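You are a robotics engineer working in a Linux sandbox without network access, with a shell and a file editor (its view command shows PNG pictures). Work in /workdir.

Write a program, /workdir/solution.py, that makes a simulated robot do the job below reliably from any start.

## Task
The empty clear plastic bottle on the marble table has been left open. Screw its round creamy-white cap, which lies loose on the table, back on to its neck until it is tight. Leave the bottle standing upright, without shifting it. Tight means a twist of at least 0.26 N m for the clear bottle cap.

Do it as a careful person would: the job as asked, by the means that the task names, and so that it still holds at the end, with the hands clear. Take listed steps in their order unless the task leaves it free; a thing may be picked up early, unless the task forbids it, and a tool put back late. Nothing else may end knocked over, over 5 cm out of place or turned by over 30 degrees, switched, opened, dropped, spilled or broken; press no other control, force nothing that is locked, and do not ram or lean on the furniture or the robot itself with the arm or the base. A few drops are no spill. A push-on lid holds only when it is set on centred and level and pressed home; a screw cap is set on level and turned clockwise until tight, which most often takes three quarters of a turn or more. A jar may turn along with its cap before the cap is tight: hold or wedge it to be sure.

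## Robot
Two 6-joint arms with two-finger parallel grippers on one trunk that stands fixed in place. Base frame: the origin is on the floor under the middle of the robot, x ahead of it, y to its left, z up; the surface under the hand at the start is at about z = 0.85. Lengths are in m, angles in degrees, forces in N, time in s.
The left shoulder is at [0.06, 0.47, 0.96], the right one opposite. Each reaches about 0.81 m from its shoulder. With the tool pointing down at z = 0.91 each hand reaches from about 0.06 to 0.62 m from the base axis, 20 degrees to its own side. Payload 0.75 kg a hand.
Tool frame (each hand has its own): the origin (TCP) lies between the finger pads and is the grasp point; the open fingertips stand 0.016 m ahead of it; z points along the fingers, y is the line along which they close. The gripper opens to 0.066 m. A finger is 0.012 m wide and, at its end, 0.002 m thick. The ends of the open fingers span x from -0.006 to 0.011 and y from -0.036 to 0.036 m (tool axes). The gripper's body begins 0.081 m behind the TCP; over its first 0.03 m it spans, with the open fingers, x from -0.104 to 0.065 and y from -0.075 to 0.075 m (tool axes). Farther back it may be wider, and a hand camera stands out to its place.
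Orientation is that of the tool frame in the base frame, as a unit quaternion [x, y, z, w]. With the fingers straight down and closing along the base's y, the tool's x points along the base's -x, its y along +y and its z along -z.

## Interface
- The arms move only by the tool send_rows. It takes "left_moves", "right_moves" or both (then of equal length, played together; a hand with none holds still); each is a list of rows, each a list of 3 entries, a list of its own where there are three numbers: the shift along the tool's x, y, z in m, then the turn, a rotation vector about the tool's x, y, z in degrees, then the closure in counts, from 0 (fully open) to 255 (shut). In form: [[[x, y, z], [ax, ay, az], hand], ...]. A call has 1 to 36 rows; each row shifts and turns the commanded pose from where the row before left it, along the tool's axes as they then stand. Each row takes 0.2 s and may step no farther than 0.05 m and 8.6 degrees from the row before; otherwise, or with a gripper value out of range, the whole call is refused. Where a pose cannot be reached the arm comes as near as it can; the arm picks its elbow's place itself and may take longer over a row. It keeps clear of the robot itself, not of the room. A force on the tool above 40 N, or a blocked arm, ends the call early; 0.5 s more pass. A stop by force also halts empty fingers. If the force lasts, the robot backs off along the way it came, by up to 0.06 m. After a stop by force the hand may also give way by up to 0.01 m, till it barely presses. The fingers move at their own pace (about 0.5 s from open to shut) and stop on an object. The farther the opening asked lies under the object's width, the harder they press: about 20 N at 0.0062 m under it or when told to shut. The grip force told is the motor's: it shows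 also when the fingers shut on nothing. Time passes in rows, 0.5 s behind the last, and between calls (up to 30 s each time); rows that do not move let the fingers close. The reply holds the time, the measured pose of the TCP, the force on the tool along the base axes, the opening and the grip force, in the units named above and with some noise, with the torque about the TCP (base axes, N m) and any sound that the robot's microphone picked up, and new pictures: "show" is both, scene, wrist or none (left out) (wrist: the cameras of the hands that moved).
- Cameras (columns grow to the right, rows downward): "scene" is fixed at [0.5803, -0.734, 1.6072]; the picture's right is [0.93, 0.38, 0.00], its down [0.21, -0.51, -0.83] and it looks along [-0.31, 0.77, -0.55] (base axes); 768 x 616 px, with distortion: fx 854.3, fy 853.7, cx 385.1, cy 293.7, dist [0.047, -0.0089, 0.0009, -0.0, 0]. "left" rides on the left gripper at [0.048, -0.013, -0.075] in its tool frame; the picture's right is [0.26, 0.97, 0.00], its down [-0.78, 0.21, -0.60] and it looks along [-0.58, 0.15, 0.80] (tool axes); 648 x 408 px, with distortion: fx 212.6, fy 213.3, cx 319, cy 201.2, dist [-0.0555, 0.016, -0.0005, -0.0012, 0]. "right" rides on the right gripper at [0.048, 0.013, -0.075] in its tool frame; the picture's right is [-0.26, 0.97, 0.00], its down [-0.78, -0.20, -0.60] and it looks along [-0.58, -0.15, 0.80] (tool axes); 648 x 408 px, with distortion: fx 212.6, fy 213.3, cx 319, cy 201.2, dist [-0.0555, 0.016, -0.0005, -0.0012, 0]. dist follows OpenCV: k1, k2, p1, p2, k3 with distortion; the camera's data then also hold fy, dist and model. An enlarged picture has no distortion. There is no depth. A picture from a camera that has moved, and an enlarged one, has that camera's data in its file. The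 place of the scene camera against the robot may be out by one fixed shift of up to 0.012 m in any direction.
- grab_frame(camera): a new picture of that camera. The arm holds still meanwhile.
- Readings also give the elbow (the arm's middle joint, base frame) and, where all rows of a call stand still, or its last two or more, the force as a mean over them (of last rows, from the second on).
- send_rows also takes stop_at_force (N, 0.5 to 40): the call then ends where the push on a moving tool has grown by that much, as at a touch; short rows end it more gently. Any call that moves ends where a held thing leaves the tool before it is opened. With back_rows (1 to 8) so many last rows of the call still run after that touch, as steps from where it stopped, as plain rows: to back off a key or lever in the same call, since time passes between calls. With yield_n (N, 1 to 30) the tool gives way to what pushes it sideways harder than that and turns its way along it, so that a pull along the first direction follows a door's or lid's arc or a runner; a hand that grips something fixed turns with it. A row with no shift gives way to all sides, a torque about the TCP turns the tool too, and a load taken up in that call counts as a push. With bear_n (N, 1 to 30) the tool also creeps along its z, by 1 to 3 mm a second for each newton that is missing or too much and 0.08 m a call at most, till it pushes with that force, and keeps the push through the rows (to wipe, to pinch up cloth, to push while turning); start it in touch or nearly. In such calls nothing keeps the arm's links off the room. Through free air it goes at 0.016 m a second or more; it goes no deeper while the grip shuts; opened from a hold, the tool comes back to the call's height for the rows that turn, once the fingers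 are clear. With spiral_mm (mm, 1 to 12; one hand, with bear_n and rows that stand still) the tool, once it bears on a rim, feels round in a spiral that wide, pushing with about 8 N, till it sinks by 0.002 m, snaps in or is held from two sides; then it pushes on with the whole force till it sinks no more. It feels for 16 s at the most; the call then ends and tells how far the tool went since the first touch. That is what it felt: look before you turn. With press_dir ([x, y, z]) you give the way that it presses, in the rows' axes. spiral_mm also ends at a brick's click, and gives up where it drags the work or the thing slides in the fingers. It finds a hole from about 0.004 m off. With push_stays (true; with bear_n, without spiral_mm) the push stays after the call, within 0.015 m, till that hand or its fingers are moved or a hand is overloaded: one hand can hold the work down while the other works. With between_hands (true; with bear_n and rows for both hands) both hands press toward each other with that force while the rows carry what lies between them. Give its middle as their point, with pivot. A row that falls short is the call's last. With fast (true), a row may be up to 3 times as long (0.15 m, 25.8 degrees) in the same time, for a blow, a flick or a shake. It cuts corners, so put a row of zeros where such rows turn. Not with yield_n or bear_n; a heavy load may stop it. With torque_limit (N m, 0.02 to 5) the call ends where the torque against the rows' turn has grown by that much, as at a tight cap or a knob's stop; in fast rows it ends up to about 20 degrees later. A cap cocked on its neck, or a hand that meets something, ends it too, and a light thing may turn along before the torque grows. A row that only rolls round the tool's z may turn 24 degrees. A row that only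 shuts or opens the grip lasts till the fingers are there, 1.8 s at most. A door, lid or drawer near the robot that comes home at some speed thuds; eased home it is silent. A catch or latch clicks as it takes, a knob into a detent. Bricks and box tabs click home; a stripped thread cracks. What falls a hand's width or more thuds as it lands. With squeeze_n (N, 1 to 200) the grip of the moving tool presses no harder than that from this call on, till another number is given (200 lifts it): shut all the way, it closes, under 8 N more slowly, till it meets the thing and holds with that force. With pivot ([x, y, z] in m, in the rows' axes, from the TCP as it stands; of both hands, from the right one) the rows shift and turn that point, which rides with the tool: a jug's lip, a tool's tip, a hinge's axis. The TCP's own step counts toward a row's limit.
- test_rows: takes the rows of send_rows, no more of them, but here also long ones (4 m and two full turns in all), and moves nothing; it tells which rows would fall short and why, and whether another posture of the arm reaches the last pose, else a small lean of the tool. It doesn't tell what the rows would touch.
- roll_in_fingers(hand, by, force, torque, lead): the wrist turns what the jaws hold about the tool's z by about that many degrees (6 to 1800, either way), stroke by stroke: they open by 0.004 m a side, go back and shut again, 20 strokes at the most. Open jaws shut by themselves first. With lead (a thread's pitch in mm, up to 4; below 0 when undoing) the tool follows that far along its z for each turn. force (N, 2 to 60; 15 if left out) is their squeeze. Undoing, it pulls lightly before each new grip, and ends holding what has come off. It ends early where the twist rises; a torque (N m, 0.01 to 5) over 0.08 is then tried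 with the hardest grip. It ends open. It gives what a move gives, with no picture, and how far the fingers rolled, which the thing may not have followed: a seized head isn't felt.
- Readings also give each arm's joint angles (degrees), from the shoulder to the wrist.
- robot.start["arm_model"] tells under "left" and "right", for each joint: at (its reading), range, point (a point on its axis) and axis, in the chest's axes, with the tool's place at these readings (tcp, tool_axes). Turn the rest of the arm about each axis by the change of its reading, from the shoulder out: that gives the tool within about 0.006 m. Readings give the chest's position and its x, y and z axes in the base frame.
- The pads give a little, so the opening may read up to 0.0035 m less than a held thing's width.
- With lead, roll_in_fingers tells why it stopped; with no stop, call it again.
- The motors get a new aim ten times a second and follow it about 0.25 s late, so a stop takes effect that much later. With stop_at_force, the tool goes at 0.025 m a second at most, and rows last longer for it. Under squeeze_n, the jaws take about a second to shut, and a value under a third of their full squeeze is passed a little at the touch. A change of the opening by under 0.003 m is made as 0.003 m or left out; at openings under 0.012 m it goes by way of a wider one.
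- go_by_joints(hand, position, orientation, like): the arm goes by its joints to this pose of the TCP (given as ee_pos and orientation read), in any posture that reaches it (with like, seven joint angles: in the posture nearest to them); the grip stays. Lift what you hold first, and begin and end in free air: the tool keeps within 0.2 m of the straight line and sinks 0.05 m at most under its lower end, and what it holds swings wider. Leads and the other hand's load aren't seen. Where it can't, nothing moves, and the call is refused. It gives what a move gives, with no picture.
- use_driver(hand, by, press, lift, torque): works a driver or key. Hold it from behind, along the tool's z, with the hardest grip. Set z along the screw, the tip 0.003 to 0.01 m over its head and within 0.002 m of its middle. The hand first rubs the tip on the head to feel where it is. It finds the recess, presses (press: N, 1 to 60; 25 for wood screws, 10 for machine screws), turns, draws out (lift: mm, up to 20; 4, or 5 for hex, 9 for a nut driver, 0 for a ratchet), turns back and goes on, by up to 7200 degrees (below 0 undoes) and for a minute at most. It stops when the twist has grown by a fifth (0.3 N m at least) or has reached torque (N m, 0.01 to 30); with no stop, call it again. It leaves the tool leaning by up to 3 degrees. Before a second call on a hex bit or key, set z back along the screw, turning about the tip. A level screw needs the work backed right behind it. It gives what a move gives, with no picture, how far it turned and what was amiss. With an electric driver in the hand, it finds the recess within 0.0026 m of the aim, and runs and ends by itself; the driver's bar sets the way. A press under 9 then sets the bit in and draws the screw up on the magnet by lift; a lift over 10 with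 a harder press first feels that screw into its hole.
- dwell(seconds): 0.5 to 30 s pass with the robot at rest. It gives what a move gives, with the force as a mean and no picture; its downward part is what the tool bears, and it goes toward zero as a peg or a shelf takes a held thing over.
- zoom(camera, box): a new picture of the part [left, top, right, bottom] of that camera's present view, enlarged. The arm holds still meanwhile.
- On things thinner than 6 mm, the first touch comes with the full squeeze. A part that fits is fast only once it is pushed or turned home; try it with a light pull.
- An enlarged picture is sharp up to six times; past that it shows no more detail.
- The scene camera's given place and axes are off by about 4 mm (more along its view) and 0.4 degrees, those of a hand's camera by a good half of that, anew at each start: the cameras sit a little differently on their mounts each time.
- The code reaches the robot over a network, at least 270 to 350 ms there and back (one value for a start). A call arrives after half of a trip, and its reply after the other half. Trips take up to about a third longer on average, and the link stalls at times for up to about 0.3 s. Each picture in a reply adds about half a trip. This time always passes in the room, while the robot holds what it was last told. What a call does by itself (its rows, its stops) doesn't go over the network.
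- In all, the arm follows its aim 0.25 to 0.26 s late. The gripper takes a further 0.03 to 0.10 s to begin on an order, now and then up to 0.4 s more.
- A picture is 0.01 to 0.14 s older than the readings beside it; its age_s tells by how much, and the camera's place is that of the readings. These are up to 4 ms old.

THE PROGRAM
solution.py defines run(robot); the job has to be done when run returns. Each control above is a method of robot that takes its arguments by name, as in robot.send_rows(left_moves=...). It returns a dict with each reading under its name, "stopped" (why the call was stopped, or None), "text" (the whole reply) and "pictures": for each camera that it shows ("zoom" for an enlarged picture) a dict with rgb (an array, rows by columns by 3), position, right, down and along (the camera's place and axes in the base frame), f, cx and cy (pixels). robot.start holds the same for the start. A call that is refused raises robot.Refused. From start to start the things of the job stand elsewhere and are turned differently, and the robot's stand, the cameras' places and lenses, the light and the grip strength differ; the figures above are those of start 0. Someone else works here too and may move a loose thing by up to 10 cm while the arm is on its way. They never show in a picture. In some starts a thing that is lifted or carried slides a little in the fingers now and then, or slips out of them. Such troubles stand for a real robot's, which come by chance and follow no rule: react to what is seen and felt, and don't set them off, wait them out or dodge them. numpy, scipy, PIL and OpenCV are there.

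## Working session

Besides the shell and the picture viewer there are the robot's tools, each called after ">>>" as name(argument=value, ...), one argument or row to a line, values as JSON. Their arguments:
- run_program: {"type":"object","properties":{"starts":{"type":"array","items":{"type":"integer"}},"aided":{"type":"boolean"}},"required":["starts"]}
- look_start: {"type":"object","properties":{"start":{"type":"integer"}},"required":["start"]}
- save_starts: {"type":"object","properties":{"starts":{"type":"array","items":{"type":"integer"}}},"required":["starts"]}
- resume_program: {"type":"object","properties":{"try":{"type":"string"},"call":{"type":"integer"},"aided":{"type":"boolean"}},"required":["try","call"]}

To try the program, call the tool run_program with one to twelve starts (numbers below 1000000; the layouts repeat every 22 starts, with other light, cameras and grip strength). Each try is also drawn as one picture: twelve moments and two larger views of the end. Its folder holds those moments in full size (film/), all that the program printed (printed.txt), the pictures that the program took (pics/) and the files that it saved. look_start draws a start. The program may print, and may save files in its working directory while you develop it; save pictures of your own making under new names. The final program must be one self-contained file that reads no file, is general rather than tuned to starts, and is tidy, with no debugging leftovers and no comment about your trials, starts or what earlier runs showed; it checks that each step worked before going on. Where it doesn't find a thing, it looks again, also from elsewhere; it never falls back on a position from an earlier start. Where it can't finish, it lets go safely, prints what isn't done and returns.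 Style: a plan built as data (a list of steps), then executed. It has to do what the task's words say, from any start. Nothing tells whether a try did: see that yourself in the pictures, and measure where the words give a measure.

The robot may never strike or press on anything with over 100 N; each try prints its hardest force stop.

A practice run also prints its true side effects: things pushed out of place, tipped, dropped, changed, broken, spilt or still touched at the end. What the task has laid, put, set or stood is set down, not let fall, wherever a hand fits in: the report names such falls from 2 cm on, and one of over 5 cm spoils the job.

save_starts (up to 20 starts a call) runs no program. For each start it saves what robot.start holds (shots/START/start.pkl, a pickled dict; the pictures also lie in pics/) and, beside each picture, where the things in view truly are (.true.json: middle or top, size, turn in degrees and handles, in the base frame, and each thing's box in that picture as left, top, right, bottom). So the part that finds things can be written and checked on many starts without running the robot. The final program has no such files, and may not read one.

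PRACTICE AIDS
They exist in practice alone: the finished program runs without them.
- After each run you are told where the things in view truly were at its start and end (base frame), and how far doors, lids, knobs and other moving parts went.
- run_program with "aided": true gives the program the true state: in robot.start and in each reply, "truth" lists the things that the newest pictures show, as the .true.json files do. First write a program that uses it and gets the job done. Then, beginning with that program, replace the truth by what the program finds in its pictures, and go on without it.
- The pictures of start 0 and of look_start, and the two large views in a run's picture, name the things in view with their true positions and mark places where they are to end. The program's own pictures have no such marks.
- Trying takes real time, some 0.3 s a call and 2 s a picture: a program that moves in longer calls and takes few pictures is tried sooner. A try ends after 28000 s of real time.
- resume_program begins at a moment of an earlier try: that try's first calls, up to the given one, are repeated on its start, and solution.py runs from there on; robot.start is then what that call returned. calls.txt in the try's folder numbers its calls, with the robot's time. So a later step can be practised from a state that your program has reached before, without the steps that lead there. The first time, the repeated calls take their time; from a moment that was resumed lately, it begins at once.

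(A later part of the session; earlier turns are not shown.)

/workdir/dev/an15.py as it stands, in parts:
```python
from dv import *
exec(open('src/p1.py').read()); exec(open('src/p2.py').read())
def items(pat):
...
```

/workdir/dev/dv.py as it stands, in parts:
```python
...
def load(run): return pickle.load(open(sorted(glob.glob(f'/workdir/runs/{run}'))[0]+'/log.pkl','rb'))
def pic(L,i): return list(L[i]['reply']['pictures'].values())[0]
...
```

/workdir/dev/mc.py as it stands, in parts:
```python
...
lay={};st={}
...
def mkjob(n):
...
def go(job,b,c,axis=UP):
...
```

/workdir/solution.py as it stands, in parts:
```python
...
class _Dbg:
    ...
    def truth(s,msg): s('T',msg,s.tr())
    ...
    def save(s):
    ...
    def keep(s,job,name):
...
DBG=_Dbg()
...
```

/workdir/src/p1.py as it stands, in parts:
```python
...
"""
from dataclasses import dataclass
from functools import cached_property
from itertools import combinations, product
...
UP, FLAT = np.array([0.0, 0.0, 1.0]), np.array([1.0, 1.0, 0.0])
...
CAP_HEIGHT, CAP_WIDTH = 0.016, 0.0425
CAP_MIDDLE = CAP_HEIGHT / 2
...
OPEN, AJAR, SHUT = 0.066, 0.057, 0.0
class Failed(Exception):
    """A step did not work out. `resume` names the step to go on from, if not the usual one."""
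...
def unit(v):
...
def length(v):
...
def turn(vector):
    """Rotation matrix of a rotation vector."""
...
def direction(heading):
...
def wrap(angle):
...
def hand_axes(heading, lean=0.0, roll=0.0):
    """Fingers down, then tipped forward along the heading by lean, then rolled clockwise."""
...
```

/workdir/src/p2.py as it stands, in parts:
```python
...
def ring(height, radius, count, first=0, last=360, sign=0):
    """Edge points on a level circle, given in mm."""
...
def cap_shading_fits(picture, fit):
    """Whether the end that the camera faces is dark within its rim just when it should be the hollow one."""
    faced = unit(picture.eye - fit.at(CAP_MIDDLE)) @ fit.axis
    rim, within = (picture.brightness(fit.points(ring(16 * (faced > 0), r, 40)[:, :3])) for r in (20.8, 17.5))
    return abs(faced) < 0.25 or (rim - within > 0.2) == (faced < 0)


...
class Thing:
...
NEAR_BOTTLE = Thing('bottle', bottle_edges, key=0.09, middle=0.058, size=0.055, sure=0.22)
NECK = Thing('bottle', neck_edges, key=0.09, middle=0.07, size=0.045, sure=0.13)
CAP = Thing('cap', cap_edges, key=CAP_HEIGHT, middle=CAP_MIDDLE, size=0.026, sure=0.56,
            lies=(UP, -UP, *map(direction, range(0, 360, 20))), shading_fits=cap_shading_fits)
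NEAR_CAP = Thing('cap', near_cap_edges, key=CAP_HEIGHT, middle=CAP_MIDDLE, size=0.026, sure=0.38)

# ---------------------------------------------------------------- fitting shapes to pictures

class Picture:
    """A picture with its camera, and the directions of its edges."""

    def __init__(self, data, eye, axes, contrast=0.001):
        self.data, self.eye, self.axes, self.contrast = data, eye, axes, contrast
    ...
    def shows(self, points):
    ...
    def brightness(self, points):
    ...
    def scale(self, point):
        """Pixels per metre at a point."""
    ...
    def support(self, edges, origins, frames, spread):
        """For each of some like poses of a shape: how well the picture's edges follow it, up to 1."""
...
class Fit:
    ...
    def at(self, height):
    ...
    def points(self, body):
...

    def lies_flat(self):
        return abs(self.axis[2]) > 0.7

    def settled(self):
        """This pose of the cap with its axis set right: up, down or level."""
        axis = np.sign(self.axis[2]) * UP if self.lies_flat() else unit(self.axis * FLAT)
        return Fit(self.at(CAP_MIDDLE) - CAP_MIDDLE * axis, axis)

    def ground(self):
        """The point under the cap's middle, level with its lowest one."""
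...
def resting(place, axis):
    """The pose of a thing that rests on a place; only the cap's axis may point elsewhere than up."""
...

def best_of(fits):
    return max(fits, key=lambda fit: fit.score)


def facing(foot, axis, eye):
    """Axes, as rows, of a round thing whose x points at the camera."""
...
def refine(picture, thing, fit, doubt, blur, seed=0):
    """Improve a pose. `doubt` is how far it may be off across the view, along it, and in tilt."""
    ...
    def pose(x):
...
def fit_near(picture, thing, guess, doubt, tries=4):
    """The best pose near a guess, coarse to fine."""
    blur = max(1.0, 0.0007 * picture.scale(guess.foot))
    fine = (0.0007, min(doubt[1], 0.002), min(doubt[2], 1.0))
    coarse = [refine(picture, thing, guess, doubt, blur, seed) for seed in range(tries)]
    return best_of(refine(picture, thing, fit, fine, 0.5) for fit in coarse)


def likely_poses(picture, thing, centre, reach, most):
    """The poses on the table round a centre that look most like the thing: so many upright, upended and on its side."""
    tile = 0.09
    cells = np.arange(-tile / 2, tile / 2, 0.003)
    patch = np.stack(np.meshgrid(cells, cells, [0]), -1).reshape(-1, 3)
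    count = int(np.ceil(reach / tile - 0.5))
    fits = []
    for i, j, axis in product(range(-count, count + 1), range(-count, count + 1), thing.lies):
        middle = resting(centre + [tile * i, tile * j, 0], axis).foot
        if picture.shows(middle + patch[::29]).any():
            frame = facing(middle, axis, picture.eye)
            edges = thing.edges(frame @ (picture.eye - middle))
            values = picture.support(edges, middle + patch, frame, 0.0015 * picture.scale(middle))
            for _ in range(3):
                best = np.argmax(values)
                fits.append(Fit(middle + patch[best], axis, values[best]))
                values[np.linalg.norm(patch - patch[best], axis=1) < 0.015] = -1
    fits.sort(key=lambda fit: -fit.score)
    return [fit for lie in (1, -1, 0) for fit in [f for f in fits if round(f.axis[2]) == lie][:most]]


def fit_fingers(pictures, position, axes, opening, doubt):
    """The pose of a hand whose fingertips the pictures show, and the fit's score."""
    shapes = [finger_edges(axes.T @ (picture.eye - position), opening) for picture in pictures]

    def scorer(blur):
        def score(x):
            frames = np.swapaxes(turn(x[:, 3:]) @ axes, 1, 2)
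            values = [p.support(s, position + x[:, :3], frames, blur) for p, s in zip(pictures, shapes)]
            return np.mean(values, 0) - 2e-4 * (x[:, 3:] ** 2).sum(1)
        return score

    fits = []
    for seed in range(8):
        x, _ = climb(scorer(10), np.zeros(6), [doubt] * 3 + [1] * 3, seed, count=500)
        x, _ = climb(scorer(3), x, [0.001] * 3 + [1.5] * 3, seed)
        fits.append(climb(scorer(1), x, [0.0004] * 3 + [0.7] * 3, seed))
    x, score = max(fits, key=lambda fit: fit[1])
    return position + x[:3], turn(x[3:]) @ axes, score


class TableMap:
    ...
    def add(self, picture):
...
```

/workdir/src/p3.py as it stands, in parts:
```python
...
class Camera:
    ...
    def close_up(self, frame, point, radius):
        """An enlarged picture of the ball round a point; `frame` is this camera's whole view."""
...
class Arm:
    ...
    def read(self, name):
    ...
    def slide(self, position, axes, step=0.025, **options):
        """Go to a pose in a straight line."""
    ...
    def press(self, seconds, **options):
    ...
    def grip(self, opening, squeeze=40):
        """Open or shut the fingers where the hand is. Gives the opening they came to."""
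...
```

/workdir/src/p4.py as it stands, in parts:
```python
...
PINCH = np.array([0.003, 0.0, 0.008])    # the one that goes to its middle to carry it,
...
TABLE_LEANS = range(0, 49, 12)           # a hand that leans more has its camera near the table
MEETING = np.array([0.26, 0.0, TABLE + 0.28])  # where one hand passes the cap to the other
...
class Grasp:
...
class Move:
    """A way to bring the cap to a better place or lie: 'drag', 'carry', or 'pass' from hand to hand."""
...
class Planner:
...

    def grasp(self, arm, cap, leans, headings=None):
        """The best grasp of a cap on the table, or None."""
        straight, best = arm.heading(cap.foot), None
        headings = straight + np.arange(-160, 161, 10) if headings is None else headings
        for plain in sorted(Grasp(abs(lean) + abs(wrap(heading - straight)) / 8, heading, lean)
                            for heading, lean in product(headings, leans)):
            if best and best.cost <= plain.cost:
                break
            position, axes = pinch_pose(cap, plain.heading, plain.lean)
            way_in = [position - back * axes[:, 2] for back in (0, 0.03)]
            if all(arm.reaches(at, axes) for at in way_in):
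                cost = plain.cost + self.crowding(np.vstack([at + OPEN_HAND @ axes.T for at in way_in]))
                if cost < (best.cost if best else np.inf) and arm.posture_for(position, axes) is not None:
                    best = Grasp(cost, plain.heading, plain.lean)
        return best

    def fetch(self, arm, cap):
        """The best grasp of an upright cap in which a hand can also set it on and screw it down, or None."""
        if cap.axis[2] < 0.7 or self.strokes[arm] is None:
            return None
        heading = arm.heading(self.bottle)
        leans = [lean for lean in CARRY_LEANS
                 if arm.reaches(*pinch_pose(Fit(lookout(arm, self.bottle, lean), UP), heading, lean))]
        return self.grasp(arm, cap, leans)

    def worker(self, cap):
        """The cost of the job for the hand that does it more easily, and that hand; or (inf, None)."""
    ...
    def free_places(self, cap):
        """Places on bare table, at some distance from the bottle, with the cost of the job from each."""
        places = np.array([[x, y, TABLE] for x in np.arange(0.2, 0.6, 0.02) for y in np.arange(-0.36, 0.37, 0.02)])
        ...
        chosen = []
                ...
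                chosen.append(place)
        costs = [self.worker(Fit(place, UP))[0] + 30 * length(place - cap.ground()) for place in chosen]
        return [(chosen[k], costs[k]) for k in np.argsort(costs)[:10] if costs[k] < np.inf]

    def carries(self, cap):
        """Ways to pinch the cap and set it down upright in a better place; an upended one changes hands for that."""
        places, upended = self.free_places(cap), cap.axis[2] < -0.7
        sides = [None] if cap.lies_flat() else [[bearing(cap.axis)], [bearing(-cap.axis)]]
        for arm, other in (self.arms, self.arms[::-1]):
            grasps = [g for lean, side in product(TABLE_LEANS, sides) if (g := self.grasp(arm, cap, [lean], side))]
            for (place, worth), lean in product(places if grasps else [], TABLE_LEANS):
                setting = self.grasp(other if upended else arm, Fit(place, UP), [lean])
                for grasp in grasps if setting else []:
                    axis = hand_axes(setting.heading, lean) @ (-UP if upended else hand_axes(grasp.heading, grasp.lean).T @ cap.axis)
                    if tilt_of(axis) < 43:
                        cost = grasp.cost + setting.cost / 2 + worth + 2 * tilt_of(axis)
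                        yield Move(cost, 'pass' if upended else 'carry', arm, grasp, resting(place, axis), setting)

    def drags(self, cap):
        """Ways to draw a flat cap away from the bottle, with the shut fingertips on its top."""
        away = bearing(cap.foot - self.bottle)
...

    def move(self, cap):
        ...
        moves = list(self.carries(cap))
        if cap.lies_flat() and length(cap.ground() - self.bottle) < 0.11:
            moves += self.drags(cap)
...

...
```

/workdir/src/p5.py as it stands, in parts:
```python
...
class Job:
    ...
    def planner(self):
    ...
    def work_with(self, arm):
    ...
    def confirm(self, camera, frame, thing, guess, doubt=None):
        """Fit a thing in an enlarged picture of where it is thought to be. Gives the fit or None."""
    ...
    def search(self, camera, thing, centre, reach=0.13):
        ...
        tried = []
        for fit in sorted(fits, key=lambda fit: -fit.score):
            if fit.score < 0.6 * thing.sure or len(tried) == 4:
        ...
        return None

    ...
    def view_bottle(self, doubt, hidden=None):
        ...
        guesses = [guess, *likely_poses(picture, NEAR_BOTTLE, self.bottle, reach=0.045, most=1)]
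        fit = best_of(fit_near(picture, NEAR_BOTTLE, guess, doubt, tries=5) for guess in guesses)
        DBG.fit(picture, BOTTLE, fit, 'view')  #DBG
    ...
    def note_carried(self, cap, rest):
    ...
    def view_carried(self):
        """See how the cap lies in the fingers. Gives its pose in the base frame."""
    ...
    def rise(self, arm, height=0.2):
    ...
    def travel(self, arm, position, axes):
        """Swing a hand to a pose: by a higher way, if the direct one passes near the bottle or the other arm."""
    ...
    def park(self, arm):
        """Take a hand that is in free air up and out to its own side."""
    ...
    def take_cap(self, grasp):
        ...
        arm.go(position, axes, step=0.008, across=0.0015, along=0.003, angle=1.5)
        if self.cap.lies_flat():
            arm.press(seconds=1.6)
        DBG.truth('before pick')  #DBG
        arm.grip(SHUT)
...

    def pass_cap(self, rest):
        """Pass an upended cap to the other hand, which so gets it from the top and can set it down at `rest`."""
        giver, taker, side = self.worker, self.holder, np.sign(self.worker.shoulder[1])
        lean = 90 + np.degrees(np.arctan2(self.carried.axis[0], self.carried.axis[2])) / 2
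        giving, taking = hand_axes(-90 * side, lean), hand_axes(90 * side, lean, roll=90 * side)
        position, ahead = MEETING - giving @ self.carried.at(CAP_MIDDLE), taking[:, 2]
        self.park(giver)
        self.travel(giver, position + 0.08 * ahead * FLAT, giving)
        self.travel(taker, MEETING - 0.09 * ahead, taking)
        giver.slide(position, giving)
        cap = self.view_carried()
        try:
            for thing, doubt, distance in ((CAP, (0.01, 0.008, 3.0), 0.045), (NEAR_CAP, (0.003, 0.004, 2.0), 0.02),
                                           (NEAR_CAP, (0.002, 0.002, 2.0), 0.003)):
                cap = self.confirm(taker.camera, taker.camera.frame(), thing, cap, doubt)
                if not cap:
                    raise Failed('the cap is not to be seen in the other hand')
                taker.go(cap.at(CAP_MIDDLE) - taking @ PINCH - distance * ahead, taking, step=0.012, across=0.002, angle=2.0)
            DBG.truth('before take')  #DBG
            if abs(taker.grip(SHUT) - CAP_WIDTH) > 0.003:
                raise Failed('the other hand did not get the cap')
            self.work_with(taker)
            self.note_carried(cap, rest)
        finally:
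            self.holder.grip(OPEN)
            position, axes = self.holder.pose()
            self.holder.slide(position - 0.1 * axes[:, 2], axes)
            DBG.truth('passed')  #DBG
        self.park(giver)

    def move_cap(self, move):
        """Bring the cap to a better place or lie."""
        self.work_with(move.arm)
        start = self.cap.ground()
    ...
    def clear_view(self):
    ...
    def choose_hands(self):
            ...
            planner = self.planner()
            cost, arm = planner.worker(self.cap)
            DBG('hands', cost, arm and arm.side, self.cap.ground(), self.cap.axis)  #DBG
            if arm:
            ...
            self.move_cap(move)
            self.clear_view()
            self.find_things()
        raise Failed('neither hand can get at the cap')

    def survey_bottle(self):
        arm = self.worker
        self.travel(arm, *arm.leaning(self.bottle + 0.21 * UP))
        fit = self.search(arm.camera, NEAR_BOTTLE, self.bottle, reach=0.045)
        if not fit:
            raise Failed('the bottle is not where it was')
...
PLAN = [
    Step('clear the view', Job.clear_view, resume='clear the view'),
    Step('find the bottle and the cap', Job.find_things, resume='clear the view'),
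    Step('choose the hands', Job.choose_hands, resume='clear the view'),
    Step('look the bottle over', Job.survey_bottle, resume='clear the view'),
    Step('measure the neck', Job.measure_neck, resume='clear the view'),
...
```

View /workdir/view/a.png

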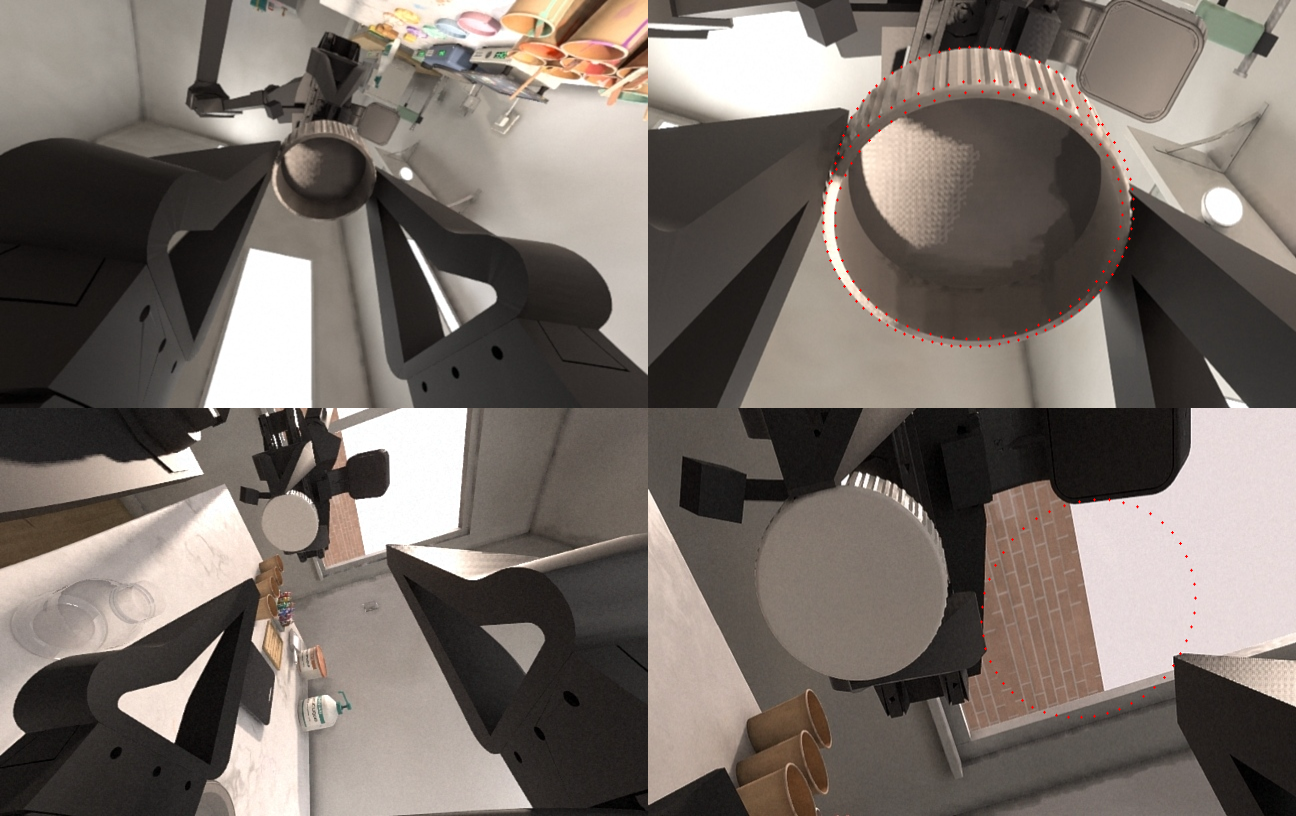

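```bash
cd /workdir && cp -r src dev/v39 && python - <<'E'
p='src/p2.py'; s=open(p).read()
def rep(a,b):
    global s
    assert s.count(a)==1,(s.count(a),a); s=s.replace(a,b)
rep("""CAP = Thing('cap', cap_edges, key=CAP_HEIGHT, middle=CAP_MIDDLE, size=0.026, sure=0.56,
            lies=(UP, -UP, *map(direction, range(0, 360, 20))), shading_fits=cap_shading_fits)""",
"""CAP = Thing('cap', cap_edges, key=CAP_HEIGHT, middle=CAP_MIDDLE, size=0.026, sure=0.56,
            lies=(UP, -UP), shading_fits=cap_shading_fits)""")
rep('''    def lies_flat(self):
        return abs(self.axis[2]) > 0.7

    def settled(self):
        """This pose of the cap with its axis set right: up, down or level."""
        axis = np.sign(self.axis[2]) * UP if self.lies_flat() else unit(self.axis * FLAT)
''','''    def upended(self):
        return self.axis[2] < 0

    def settled(self):
        """This pose of the cap with its axis set straight up or down."""
        axis = -UP if self.upended() else UP
''')
old=s[s.index("def likely_poses("):s.index("def fit_fingers(")]
new='''def matches(picture, thing, pose):
    """The three poses that look most like the thing, among those shifted from a pose across its axis."""
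    cells = np.arange(-TILE / 2, TILE / 2, 0.003)
    feet = pose.points(np.stack(np.meshgrid(cells, cells, [0]), -1).reshape(-1, 3))
    if picture.shows(feet[::29]).any():
        frame = facing(pose.foot, pose.axis, picture.eye)
        edges = thing.edges(frame @ (picture.eye - pose.foot))
        values = picture.support(edges, feet, frame, 0.0015 * picture.scale(pose.foot))
        for _ in range(3):
            best = np.argmax(values)
            yield Fit(feet[best], pose.axis, values[best])
            values[np.linalg.norm(feet - feet[best], axis=1) < 0.015] = -1


def likely_poses(picture, thing, centre, reach, most):
    """The poses on the table round a centre that look most like the thing: so many for each way that it may lie."""
    count = int(np.ceil(reach / TILE - 0.5))
    places = [centre + [TILE * i, TILE * j, 0] for i, j in product(range(-count, count + 1), repeat=2)]
    return [fit for axis in thing.lies
            for fit in best_first(f for place in places for f in matches(picture, thing, resting(place, axis)))[:most]]


'''
s=s.replace(old,new)
rep('''def best_of(fits):
    return max(fits, key=lambda fit: fit.score)
''','''def best_first(fits):
    return sorted(fits, key=lambda fit: -fit.score)
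''')
rep("return best_of(refine(picture, thing, fit, fine, 0.5) for fit in coarse)","return best_first(refine(picture, thing, fit, fine, 0.5) for fit in coarse)[0]")
rep('''# ---------------------------------------------------------------- fitting shapes to pictures

''','''# ---------------------------------------------------------------- fitting shapes to pictures

TILE = 0.09  # over so wide a patch a shape looks much the same


''')
rep('''    faced = unit(picture.eye - fit.at(CAP_MIDDLE)) @ fit.axis
    rim, within = (picture.brightness(fit.points(ring(16 * (faced > 0), r, 40)[:, :3])) for r in (20.8, 17.5))
    return abs(faced) < 0.25 or (rim - within > 0.2) == (faced < 0)
''','''    hollow = (picture.eye - fit.at(CAP_MIDDLE)) @ fit.axis < 0
    rim, within = (picture.brightness(fit.points(ring(0 if hollow else 16, r, 40)[:, :3])) for r in (20.8, 17.5))
    return (rim - within > 0.2) == hollow
''')
open(p,'w').write(s)

p='src/p4.py'; s=open(p).read()
rep('''    def grasp(self, arm, cap, leans, headings=None):
        """The best grasp of a cap on the table, or None."""
        straight, best = arm.heading(cap.foot), None
        headings = straight + np.arange(-160, 161, 10) if headings is None else headings
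        for plain in sorted(Grasp(abs(lean) + abs(wrap(heading - straight)) / 8, heading, lean)
                            for heading, lean in product(headings, leans)):
''','''    def grasp(self, arm, cap, leans):
        """The best grasp of a cap on the table, or None."""
        straight, best = arm.heading(cap.foot), None
        for plain in sorted(Grasp(lean + abs(swivel) / 8, straight + swivel, lean)
                            for swivel, lean in product(range(-160, 161, 10), leans)):
''')
rep("if cap.axis[2] < 0.7 or self.strokes[arm] is None:","if cap.upended() or self.strokes[arm] is None:")
rep('''        return [(chosen[k], costs[k]) for k in np.argsort(costs)[:10] if costs[k] < np.inf]
''','''        return [(place, cost) for place, cost in zip(chosen, costs) if cost < np.inf]
''')
old=s[s.index("    def carries(self"):s.index("    def drags(self")]
new='''    def carries(self, cap):
        """Ways to pinch the cap and set it down upright in a better place; an upended one changes hands for that."""
        places = self.free_places(cap)
        for arm, other in (self.arms, self.arms[::-1]):
            grasps = [grasp for lean in TABLE_LEANS if (grasp := self.grasp(arm, cap, [lean]))]
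            for (place, worth), lean in product(places if grasps else [], TABLE_LEANS):
                setting = self.grasp(other if cap.upended() else arm, Fit(place, UP), [lean])
                for grasp in grasps if setting else []:
                    tilt = lean if cap.upended() else lean - grasp.lean
                    if abs(tilt) < 40:
                        axis = turn(setting.heading * UP) @ turn([0, -tilt, 0]) @ UP
                        cost = grasp.cost + setting.cost / 2 + worth + 2 * abs(tilt)
                        yield Move(cost, 'pass' if cap.upended() else 'carry', arm, grasp, resting(place, axis), setting)

'''
s=s.replace(old,new)
rep('"""Ways to draw a flat cap away','"""Ways to draw the cap away')
rep("if cap.lies_flat() and length(cap.ground() - self.bottle) < 0.11:","if length(cap.ground() - self.bottle) < 0.11:")
open(p,'w').write(s)

p='src/p5.py'; s=open(p).read()
rep("for fit in sorted(fits, key=lambda fit: -fit.score):","for fit in best_first(fits):")
rep("fit = best_of(fit_near(picture, NEAR_BOTTLE, guess, doubt, tries=5) for guess in guesses)","fit = best_first(fit_near(picture, NEAR_BOTTLE, guess, doubt, tries=5) for guess in guesses)[0]")
rep('''        if self.cap.lies_flat():
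            arm.press(seconds=1.6)
''','''        arm.press(seconds=1.6)
''')
rep('''        cap = self.view_carried()
        try:
            for thing, doubt, distance in ((CAP, (0.01, 0.008, 3.0), 0.045), (NEAR_CAP, (0.003, 0.004, 2.0), 0.02),
                                           (NEAR_CAP, (0.002, 0.002, 2.0), 0.003)):
                cap = self.confirm(taker.camera, taker.camera.frame(), thing, cap, doubt)
''','''        cap = self.view_carried()
        picture = taker.camera.close_up(taker.camera.frame(), cap.foot, TILE / 2 + CAP.size)
        cap = best_first([cap, *(refine(picture, NEAR_CAP, pose, taker.camera.doubt, 1.0) for pose in matches(picture, CAP, cap))])[0]
        try:
            for doubt, distance in (((0.003, 0.006, 3.0), 0.045), ((0.003, 0.004, 2.0), 0.02), ((0.002, 0.002, 2.0), 0.003)):
                cap = self.confirm(taker.camera, taker.camera.frame(), NEAR_CAP, cap, doubt)
''')
open(p,'w').write(s)
E
sed -i 's/cap = best_first(\[cap, \*(refine(picture, NEAR_CAP, pose, taker.camera.doubt, 1.0) for pose in matches(picture, CAP, cap))\])\[0\]/cap = best_first(refine(picture, CAP, pose, taker.camera.doubt, 1.0) for pose in matches(picture, CAP, cap))[0]/' src/p5.py
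cat > dev/t5.py <<'E'
import sys; sys.argv=['',0]
exec(open('dev/mc.py').read().split("if __name__")[0])
rng=np.random.default_rng(1)
print(hand_axes(30,36)@hand_axes(-10,12).T@UP, turn(30*UP)@turn([0,-24,0])@UP)
for k in range(22):
    job=mkjob(k); b,c=lay[k]
    if k%2: c=b+rng.uniform(.09,.15)*direction(rng.uniform(0,360))
    t=time.time(); print(k,b[:2],c[:2],go(job,b,c,-UP),round(time.time()-t,1),flush=True)
E
python dev/t5.py; dev/mk x7
```

```text
[-0.3522 -0.2034  0.9135] [-0.3522 -0.2034  0.9135]
0 [0.27  0.092] [0.47 0.06] ('pass', 20, 'left', array([ 0.32, -0.02]), array([0., 0., 1.]), [12.0, -45.0, 12.0, 0.0], [6.0, 30.0, 0.0, 0.0]) 1.0
1 [ 0.268 -0.018] [ 0.3829 -0.055 ] ('pass', 10, 'right', array([0.42, 0.04]), array([0., 0., 1.]), [1.0, 42.0, 0.0, 0.0], [0.0, -50.0, 0.0, 0.0]) 1.5
2 [ 0.288 -0.084] [0.47 0.06] ('pass', 25, 'left', array([ 0.44, -0.06]), array([0., 0., 1.]), [22.0, -95.0, 12.0, 0.0], [0.0, 47.0, 0.0, 0.0]) 0.8
3 [ 0.425 -0.131] [ 0.5186 -0.1623] ('pass', 20, 'right', array([0.36, 0.  ]), array([0., 0., 1.]), [12.0, 24.0, 0.0, 0.0], [4.0, -27.0, 0.0, 0.0]) 4.0
4 [0.365 0.073] [0.47 0.06] ('pass', 49, 'left', array([0.26, 0.02]), array([0., 0., 1.]), [31.0, -125.0, 12.0, 0.0], [11.0, -12.0, 0.0, 0.0]) 3.7
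5 [ 0.354 -0.072] [ 0.2577 -0.0216] ('pass', 15, 'right', array([0.3 , 0.06]), array([0., 0., 1.]), [8.0, 16.0, 0.0, 0.0], [3.0, -40.0, 0.0, 0.0]) 9.6
6 [0.372 0.06 ] [0.52 0.01] ('pass', 42, 'left', array([ 0.34, -0.06]), array([0., 0., 1.]), [24.0, -45.0, 24.0, 0.0], [2.0, 36.0, 0.0, 0.0]) 1.5
7 [ 0.313 -0.14 ] [ 0.1955 -0.0646] ('pass', 42, 'left', array([ 0.42, -0.1 ]), array([0., 0., 1.]), [35.0, -66.0, 0.0, 0.0], [0.0, 46.0, 0.0, 0.0]) 0.7
8 [ 0.251 -0.014] [0.47 0.01] ('pass', 29, 'left', array([ 0.44, -0.1 ]), array([0., 0., 1.]), [26.0, -48.0, 12.0, 0.0], [0.0, 44.0, 0.0, 0.0]) 0.5
9 [ 0.281 -0.053] [ 0.4021 -0.0318] ('pass', 4, 'right', array([0.38, 0.  ]), array([0., 0., 1.]), [0.0, 52.0, 0.0, 0.0], [5.0, -16.0, 0.0, 0.0]) 1.0
10 [0.357 0.051] [0.47 0.01] ('pass', 26, 'left', array([ 0.3 , -0.06]), array([0., 0., 1.]), [13.0, -58.0, 12.0, 0.0], [5.0, 20.0, 0.0, 0.0]) 1.3
11 [ 0.354 -0.112] [ 0.2227 -0.1441] ('pass', 52, 'left', array([ 0.3 , -0.26]), array([0., 0., 1.]), [48.0, -95.0, 24.0, 0.0], [0.0, 41.0, 0.0, 0.0]) 0.8
12 [0.287 0.007] [0.47 0.06] ('pass', 27, 'left', array([ 0.4 , -0.02]), array([0., 0., 1.]), [14.0, -45.0, 12.0, 0.0], [2.0, 33.0, 0.0, 0.0]) 0.9
13 [0.336 0.031] [ 0.3623 -0.0756] ('pass', 13, 'right', array([0.46, 0.08]), array([0., 0., 1.]), [1.0, 63.0, 0.0, 0.0], [0.0, -44.0, 0.0, 0.0]) 13.2
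14 [ 0.326 -0.063] [0.52 0.01] ('pass', 55, 'left', array([ 0.34, -0.2 ]), array([0., 0., 1.]), [47.0, -45.0, 24.0, 0.0], [0.0, 44.0, 0.0, 0.0]) 0.6
15 [ 0.306 -0.032] [ 0.2024 -0.0008] ('pass', 25, 'left', array([ 0.3 , -0.18]), array([0., 0., 1.]), [19.0, -63.0, 0.0, 0.0], [0.0, 50.0, 0.0, 0.0]) 6.2
16 [ 0.402 -0.127] [0.47 0.01] ('pass', 19, 'left', array([ 0.36, -0.02]), array([0., 0., 1.]), [12.0, -48.0, 12.0, 0.0], [2.0, 56.0, 0.0, 0.0]) 0.7
17 [ 0.338 -0.158] [ 0.2576 -0.1019] ('pass', 36, 'left', array([ 0.34, -0.02]), array([0., 0., 1.]), [32.0, -81.0, 12.0, 0.0], [0.0, 58.0, 0.0, 0.0]) 5.1
18 [ 0.402 -0.084] [0.47 0.06] ('pass', 26, 'left', array([ 0.28, -0.12]), array([0., 0., 1.]), [15.0, -45.0, 12.0, 0.0], [0.0, 58.0, 0.0, 0.0]) 0.6
19 [0.302 0.01 ] [0.2941 0.1119] ('pass', 40, 'left', array([ 0.34, -0.12]), array([0., 0., 1.]), [24.0, -127.0, 0.0, 0.0], [0.0, 51.0, 0.0, 0.0]) 10.3
20 [0.395 0.004] [0.47 0.11] ('pass', 58, 'left', array([ 0.3 , -0.08]), array([0., 0., 1.]), [0.0, -41.0, 0.0, 0.0], [2.0, 78.0, 0.0, 0.0]) 0.9
21 [ 0.412 -0.172] [ 0.3864 -0.0394] ('pass', 1, 'right', array([0.36, 0.  ]), array([0., 0., 1.]), [0.0, 53.0, 0.0, 0.0], [0.0, -57.0, 0.0, 0.0]) 1.1
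1592 solution.py
```

>>> resume_program(
  try="036_start12",
  call=37,
  aided=true,
)

```text
start 12: the program ran to its end; ended at 248 s after 133 calls; force stops 0; side effects: none; picture: runs/040_start12/film.png
truly, at the start (base frame, m): clear bottle middle [0.287, 0.007, 0.906], turned -57.0 degrees; clear bottle cap middle [0.47, 0.06, 0.858], turned -90.0 degrees; scale tare button middle [0.544, 0.115, 0.869], slid to -0.0 (shut 0.0, open 0.002); clean paper cup middle [0.55, 0.35, 0.892], turned -80.0 degrees; scale middle [0.63, 0.17, 0.859], turned -90.0 degrees; clean paper cup middle [0.54, 0.445, 0.892], turned -125.0 degrees; steel plate middle [0.583, -0.153, 0.864], turned -90.0 degrees; steel plate middle [0.583, -0.152, 0.86], turned -90.0 degrees; short stirring stick middle [0.55, -0.319, 0.896], turned -3.0 degrees; mint-stained paper cup middle [0.544, -0.316, 0.892], turned -90.0 degrees
truly, at the end (base frame, m): clear bottle middle [0.287, 0.007, 0.906], turned -57.0 degrees; short stirring stick middle [0.55, -0.319, 0.896], turned -3.0 degrees; mint-stained paper cup middle [0.544, -0.316, 0.892], turned -90.0 degrees; clean paper cup middle [0.55, 0.35, 0.892], turned -80.0 degrees; clear bottle cap middle [0.399, -0.025, 0.858], turned -132.0 degrees; clean paper cup middle [0.54, 0.445, 0.892], turned -125.0 degrees; scale tare button middle [0.544, 0.115, 0.869], slid to -0.0 (shut 0.0, open 0.002)
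truly, parts that move: scale tare button slides from 0 (shut) to 2 (open) mm: -0 at the start, -0 to -0 on the way, -0 at the end
FAILED choose the hands : the cap is not to be seen in the other hand
```

```bash
cd /workdir && dev/lg 040_start12 | grep -v -e settle -e travel | cut -c1-220 | sed -n 22,90p; python dev/fits.py '040*' 8: 220
```

```text
[30] T lifted tle[0.287, 0.007, 0.906] y-57.0 t0 cap[0.353, 0.251, 0.883] y-131.0 t179
[32] fit cap left 0.62 [0.3541 0.2547 0.8914] [-3.7 1.6] [0.6 3.9 0.4]
[32] carried [0.0027 0.001 0.0078] [ 2.8721 -0.885 ]
[39] fit cap left 0.53 [0.2611 0.0059 1.1311] [ -1.8 -57.2] [-0.2 -2.1 5.3]
[39] carried [0.002 0.0013 0.0099] [-0.2319 -1.9209]
[43] fit cap right 0.68 [0.2504 0.0215 1.1034] [ -7.4 -56.3] [-11.6 13.6 -21.6]
[47] fit cap right 0.52 [0.2506 0.0205 1.1084] [-12. -55.6] [-12. 13.8 -17.7]
[50] fit cap right 0.37 [0.2536 0.0221 1.1091] [-16.7 -54.6] [ -9.8 15.5 -17.2]
[52] T passed tle[0.287, 0.007, 0.906] y-57.0 t0 cap[0.261, -0.001, 1.127] y-179.0 t92
[52] FAILED the cap is not to be seen in the other hand
[52] T tle[0.287, 0.007, 0.906] y-57.0 t0 cap[0.261, -0.001, 1.127] y-179.0 t92
[52] == clear the view 118.7
[56] T set down tle[0.287, 0.007, 0.906] y-57.0 t0 cap[0.355, 0.25, 0.858] y-131.0 t180
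[57] T opened tle[0.287, 0.007, 0.906] y-57.0 t0 cap[0.355, 0.25, 0.858] y-131.0 t180
[58] T off tle[0.287, 0.007, 0.906] y-57.0 t0 cap[0.355, 0.25, 0.858] y-131.0 t180
[61] KEEP k0
[61] == find the bottle and the cap 144.9
[63] search bottle scene [ 0.2857 -0.0043 0.85 ] [(0.5, 0), (0.49, 0), (0.23, 1), (0.13, 0), (0.12, 1), (0.12, 0)]
[64] fit bottle scene 0.61 [ 0.2879 -0.0046 0.8393] [0. 0.1] [ 0.9 -11.6 -10.7]
[67] search cap scene [0.3545 0.2535 0.85 ] [(0.53, 180), (0.31, 180), (0.27, 180), (0.25, 0), (0.25, 0), (0.22, 0)]
[68] fit cap scene 0.78 [0.3574 0.2395 0.8462] [-0.9 -0.4] [ 2.2 -10.6 -19.8]
[69] KEEP k1
[69] == choose the hands 144.9
[69] hands inf None [0.3545 0.2535 0.8472] [-0. -0. -1.]
[69] move 13.194255529921703 pass left Grasp(cost=np.float64(0.0), heading=-36.319243171140016, lean=0, roll=0.0) Grasp(cost=np.float64(1.25), heading=42.926926682689626, lean=0, roll=0.0) [ 0.4 -0.02 0.85] [0. 0. 1.]
[72] search bottle left [ 0.2857 -0.0043 0.85 ] [(0.61, 1), (0.36, 5), (0.35, 3)]
[73] fit bottle left 0.7 [0.2923 0.0173 0.8535] [-0.3 -1.3] [5. 9. 3.5]
[76] fit bottle view 0.63 [0.2879 0.0129 0.8531] [0.4 0. ] [1.3 5.9 3.1]
[79] search cap left [0.3545 0.2535 0.8472] [(0.88, 179), (0.88, 179), (0.36, 176), (0.27, 3), (0.21, 9), (0.21, 1)]
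[80] fit cap left 0.91 [0.3537 0.2543 0.8652] [-2. 0.3] [-1.6 4.3 -0.8]
[84] fit cap left 0.75 [0.3549 0.2536 0.8652] [-5.8 0.1] [-0.9 3.6 -0.8]
[87] fit cap left 0.69 [0.3556 0.2535 0.8661] [-2.6 -0.3] [0.3 3.5 0.1]
[89] T before pick tle[0.287, 0.007, 0.906] y-57.0 t0 cap[0.355, 0.25, 0.858] y-131.0 t180
[90] T picked 0.0422 27.4 tle[0.287, 0.007, 0.906] y-57.0 t0 cap[0.354, 0.249, 0.859] y-132.0 t180
[91] T lifted tle[0.287, 0.007, 0.906] y-57.0 t0 cap[0.353, 0.251, 0.883] y-132.0 t179
[93] fit cap left 0.64 [0.3543 0.2543 0.8923] [-3.1 0.6] [0.8 3.4 0.3]
[93] carried [0.0015 0.001 0.0073] [ 1.4217 -1.0167]
[100] fit cap left 0.53 [0.2633 0.006 1.1262] [ -2. -57.2] [ 0. -2. 5.4]
[100] carried [0.0011 0.0014 0.0094] [-0.8153 -2.7202]
[104] fit cap right 0.68 [0.2502 0.0157 1.1007] [ 4.6 -57.1] [-12.1 7.8 -20.1]
[108] fit cap right 0.61 [0.2474 0.0168 1.1042] [ 3.4 -57.2] [-15.2 9.8 -17.8]
[111] fit cap right 0.56 [0.2481 0.0165 1.1061] [ 3.7 -57.1] [-14.4 9.6 -15.7]
[112] T before take tle[0.287, 0.007, 0.906] y-57.0 t0 cap[0.263, -0.001, 1.122] y-178.0 t92
[115] T passed tle[0.287, 0.007, 0.906] y-57.0 t0 cap[0.263, -0.001, 1.121] y-178.0 t92
[120] T set down tle[0.287, 0.007, 0.906] y-57.0 t0 cap[0.399, -0.025, 0.859] y-132.0 t2
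[121] T opened tle[0.287, 0.007, 0.906] y-57.0 t0 cap[0.399, -0.025, 0.858] y-132.0 t0
[122] T off tle[0.287, 0.007, 0.906] y-57.0 t0 cap[0.399, -0.025, 0.858] y-132.0 t0
[127] search bottle scene [0.2892 0.013 0.85 ] [(0.5, 0), (0.4, 0), (0.32, 0), (0.32, 0), (0.24, 1), (0.16, 1)]
[128] fit bottle scene 0.62 [ 0.2879 -0.0046 0.8394] [-0. 0.1] [ 0.9 -11.6 -10.6]
[131] search cap scene [ 0.399 -0.0192 0.85 ] [(0.74, 0), (0.38, 179), (0.32, 0), (0.26, 1), (0.26, 180), (0.24, 180)]
[132] fit cap scene 0.84 [ 0.3995 -0.0362 0.8384] [1.3 0.1] [ 0.7 -11.2 -11.6]
[133] hands 10.041280320442677 left [ 0.399 -0.0192 0.852 ] [0. 0. 1.]
[133] KEEP k2
```

View /workdir/view/a.png

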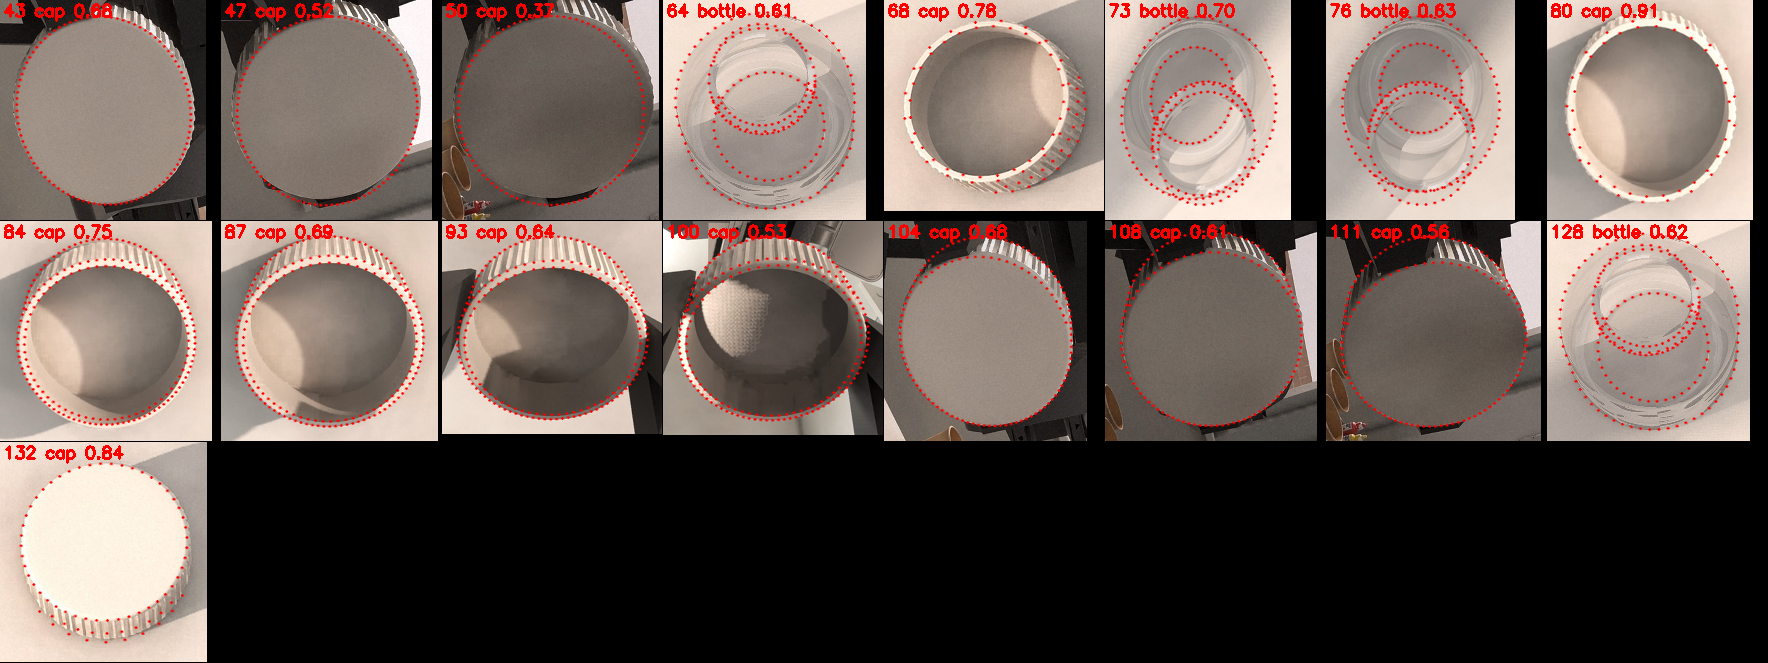

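```bash
cd /workdir && cat > dev/t6.py <<'E'
import sys; sys.argv=['',0]
exec(open('dev/mc.py').read().split("if __name__")[0])
L=pickle.load(open('runs/040_start12/log.pkl','rb')); F={f[0]:f[3] for f in pickle.load(open('runs/040_start12/fits.pkl','rb'))}
for g,ids in ((39,(43,47,50)),(100,(104,108,111))):
  for i in ids:
    d=dict(pic(L,i)); d['rgb']=cv2.imdecode(d['jpg'],1); P=Picture(d,F[i]['eye'],F[i]['axes']); ax=F[g]['axis']; top=F[i]['foot']+.016*F[i]['axis']
    for doubt in ((.003,.004,3.),(.003,.004,5.)):
        f=fit_near(P,NEAR_CAP,Fit(top-.016*ax,ax),doubt,6); print(i,doubt,round(f.score,2),f.at(.008),np.degrees(f.axis).round(1))
E
python dev/t6.py
```

```text
43 (0.003, 0.004, 3.0) 0.66 [0.2476 0.0084 1.1058] [  3.5 -57.2   1.2]
43 (0.003, 0.004, 5.0) 0.68 [0.2494 0.0139 1.1044] [ -5.1 -56.7   6.4]
47 (0.003, 0.004, 3.0) 0.65 [0.2456 0.0088 1.1099] [  1.9 -57.2   3.3]
47 (0.003, 0.004, 5.0) 0.67 [0.2456 0.0089 1.1099] [  1.6 -57.1   4.6]
50 (0.003, 0.004, 3.0) 0.54 [0.2465 0.0083 1.1112] [  3.  -57.2   1.2]
50 (0.003, 0.004, 5.0) 0.54 [0.2465 0.0082 1.1113] [  2.9 -57.2   1.3]
104 (0.003, 0.004, 3.0) 0.68 [0.2509 0.0078 1.1009] [  4.7 -57.1   1.7]
104 (0.003, 0.004, 5.0) 0.68 [0.2509 0.0078 1.1009] [  4.7 -57.1   1.6]
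108 (0.003, 0.004, 3.0) 0.61 [0.2479 0.0088 1.1042] [  3.2 -57.2  -0.6]
108 (0.003, 0.004, 5.0) 0.61 [0.2479 0.0088 1.1042] [  3.5 -57.2  -0.6]
111 (0.003, 0.004, 3.0) 0.56 [0.2486 0.0085 1.1063] [  3.7 -57.1   1.9]
111 (0.003, 0.004, 5.0) 0.56 [0.2487 0.0086 1.1063] [  3.7 -57.1   2. ]
```

```bash
cd /workdir && python - <<'E'
p='src/p5.py'; s=open(p).read()
def rep(a,b):
    global s
    assert s.count(a)==1,(s.count(a),a); s=s.replace(a,b)
old=s[s.index("    def pass_cap(self"):s.index("    def move_cap(self")]
new='''    def pass_cap(self, rest):
        """Pass an upended cap to the other hand, which so gets it from the top and can set it down at `rest`."""
        giver, taker, side = self.worker, self.holder, np.sign(self.worker.shoulder[1])
        lean = 90 + np.degrees(np.arctan2(self.carried.axis[0], self.carried.axis[2])) / 2
        giving, taking = hand_axes(-90 * side, lean), hand_axes(90 * side, lean, roll=90 * side)
        position, ahead = MEETING - giving @ self.carried.at(CAP_MIDDLE), taking[:, 2]
        self.park(giver)
        self.travel(giver, position + 0.08 * ahead * FLAT, giving)
        self.travel(taker, MEETING - 0.09 * ahead, taking)
        giver.slide(position, giving)
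        try:
            offered, camera = self.view_carried(), taker.camera
            picture = camera.close_up(camera.frame(), offered.foot, TILE / 2 + CAP.size)
            cap = best_first(refine(picture, CAP, pose, camera.doubt, 1.0) for pose in matches(picture, CAP, offered))[0]
            for distance in (0.045, 0.02, 0.003):
                guess = Fit(cap.at(CAP_HEIGHT) - CAP_HEIGHT * offered.axis, offered.axis)
                cap = self.confirm(camera, camera.frame(), NEAR_CAP, guess, (0.003, 0.004, 3.0))
                if not cap:
                    raise Failed('the cap is not to be seen in the other hand')
                taker.go(cap.at(CAP_MIDDLE) - taking @ PINCH - distance * ahead, taking, step=0.012, across=0.002, angle=2.0)
            DBG.truth('before take')  #DBG
            if abs(taker.grip(SHUT) - CAP_WIDTH) > 0.003:
                raise Failed('the other hand did not get the cap')
            self.work_with(taker)
            self.note_carried(cap, rest)
        finally:
            self.holder.grip(OPEN)
            position, axes = self.holder.pose()
            self.holder.slide(position - 0.09 * axes[:, 2], axes)
            DBG.truth('passed')  #DBG
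        self.park(giver)

'''
s=s.replace(old,new)
rep('''        self.clear_view()
        DBG.truth('end')  #DBG
''','''        self.clear_view()
        DBG.truth('end')  #DBG

    def stand_down(self):
        """Let go of everything and take the hands away, as far as that can be done."""
        for action in (self.put_cap_down, lambda: self.rise(self.worker), self.release_bottle, self.clear_view):
            with suppress(Failed):
                action()
''')
s+='''
FAILURES_PER_STEP, FAILURES_IN_ALL = 5, 14


def run(robot):
    job, names = Job(robot), [step.name for step in PLAN]
    index, failures = 0, Counter()
    while index < len(PLAN):
        step = PLAN[index]
        DBG('==', step.name, job.link.readings['time_s'])  #DBG
        try:
            step.action(job)
            DBG.keep(job, f'k{index}')  #DBG
            index += 1
        except Failed as failure:
            print(f'Could not {step.name}: {failure}.')
            DBG('FAILED', failure); DBG.truth('')  #DBG
            failures[step.name] += 1
            if failures[step.name] == FAILURES_PER_STEP or sum(failures.values()) == FAILURES_IN_ALL:
                job.stand_down()
                print(f'Not done: {", ".join(names[index:])}.')
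                return
            index = names.index(failure.resume or step.resume)
    print('The cap is tight on the upright bottle.')
'''
open(p,'w').write(s)
p='src/p1.py'; s=open(p).read()
rep("from dataclasses import dataclass\n","from collections import Counter\nfrom contextlib import suppress\nfrom dataclasses import dataclass\n")
open(p,'w').write(s)
E
cat > src/x1.py <<'E'
_run=run
def run(robot):
    try: _run(robot)
    finally: DBG.save()
E
cat > dev/final <<'E'
#!/bin/bash
cd /workdir; cat src/p1.py src/p2.py src/p3.py src/p4.py src/p5.py | grep -v '#DBG$' > solution.py
python - <<'P'
import ast,re
s=open('solution.py').read(); t=ast.parse(s); assert 'DBG' not in s
names=set()
for n in ast.walk(t):
    if isinstance(n,(ast.FunctionDef,ast.ClassDef)): names.add(n.name)
    if isinstance(n,ast.Name) and isinstance(n.ctx,ast.Store): names.add(n.id)
    if isinstance(n,ast.Attribute) and isinstance(n.ctx,ast.Store): names.add(n.attr)
    if isinstance(n,ast.alias): names.add(n.asname or n.name)
print('once:',[n for n in names if len(re.findall(r'\b'+n+r'\b',s))<2])
for f in ast.walk(t):
    if isinstance(f,ast.FunctionDef):
        st={n.id for n in ast.walk(f) if isinstance(n,ast.Name) and isinstance(n.ctx,ast.Store)}|{a.arg for a in f.args.args}
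        ld={n.id for n in ast.walk(f) if isinstance(n,ast.Name) and isinstance(n.ctx,ast.Load)}
        if st-ld-{'_','self'}: print('unused',f.name,st-ld-{'_','self'})
print(len(s.split('\n')),'lines; longest',max(map(len,s.split('\n'))))
P
E
chmod +x dev/final; dev/final; python -c "import solution"
```

```text
once: ['run']
unused choose_hands {'cost'}
1513 lines; longest 129
```

```bash
cd /workdir && python - <<'E'
p='src/p5.py'; s=open(p).read()
s=s.replace("            cost, arm = planner.worker(self.cap)\n            DBG('hands', cost, arm","            _, arm = planner.worker(self.cap)\n            DBG('hands', _, arm")
open(p,'w').write(s)
E
dev/final
```

```text
once: ['run']
1513 lines; longest 129
```

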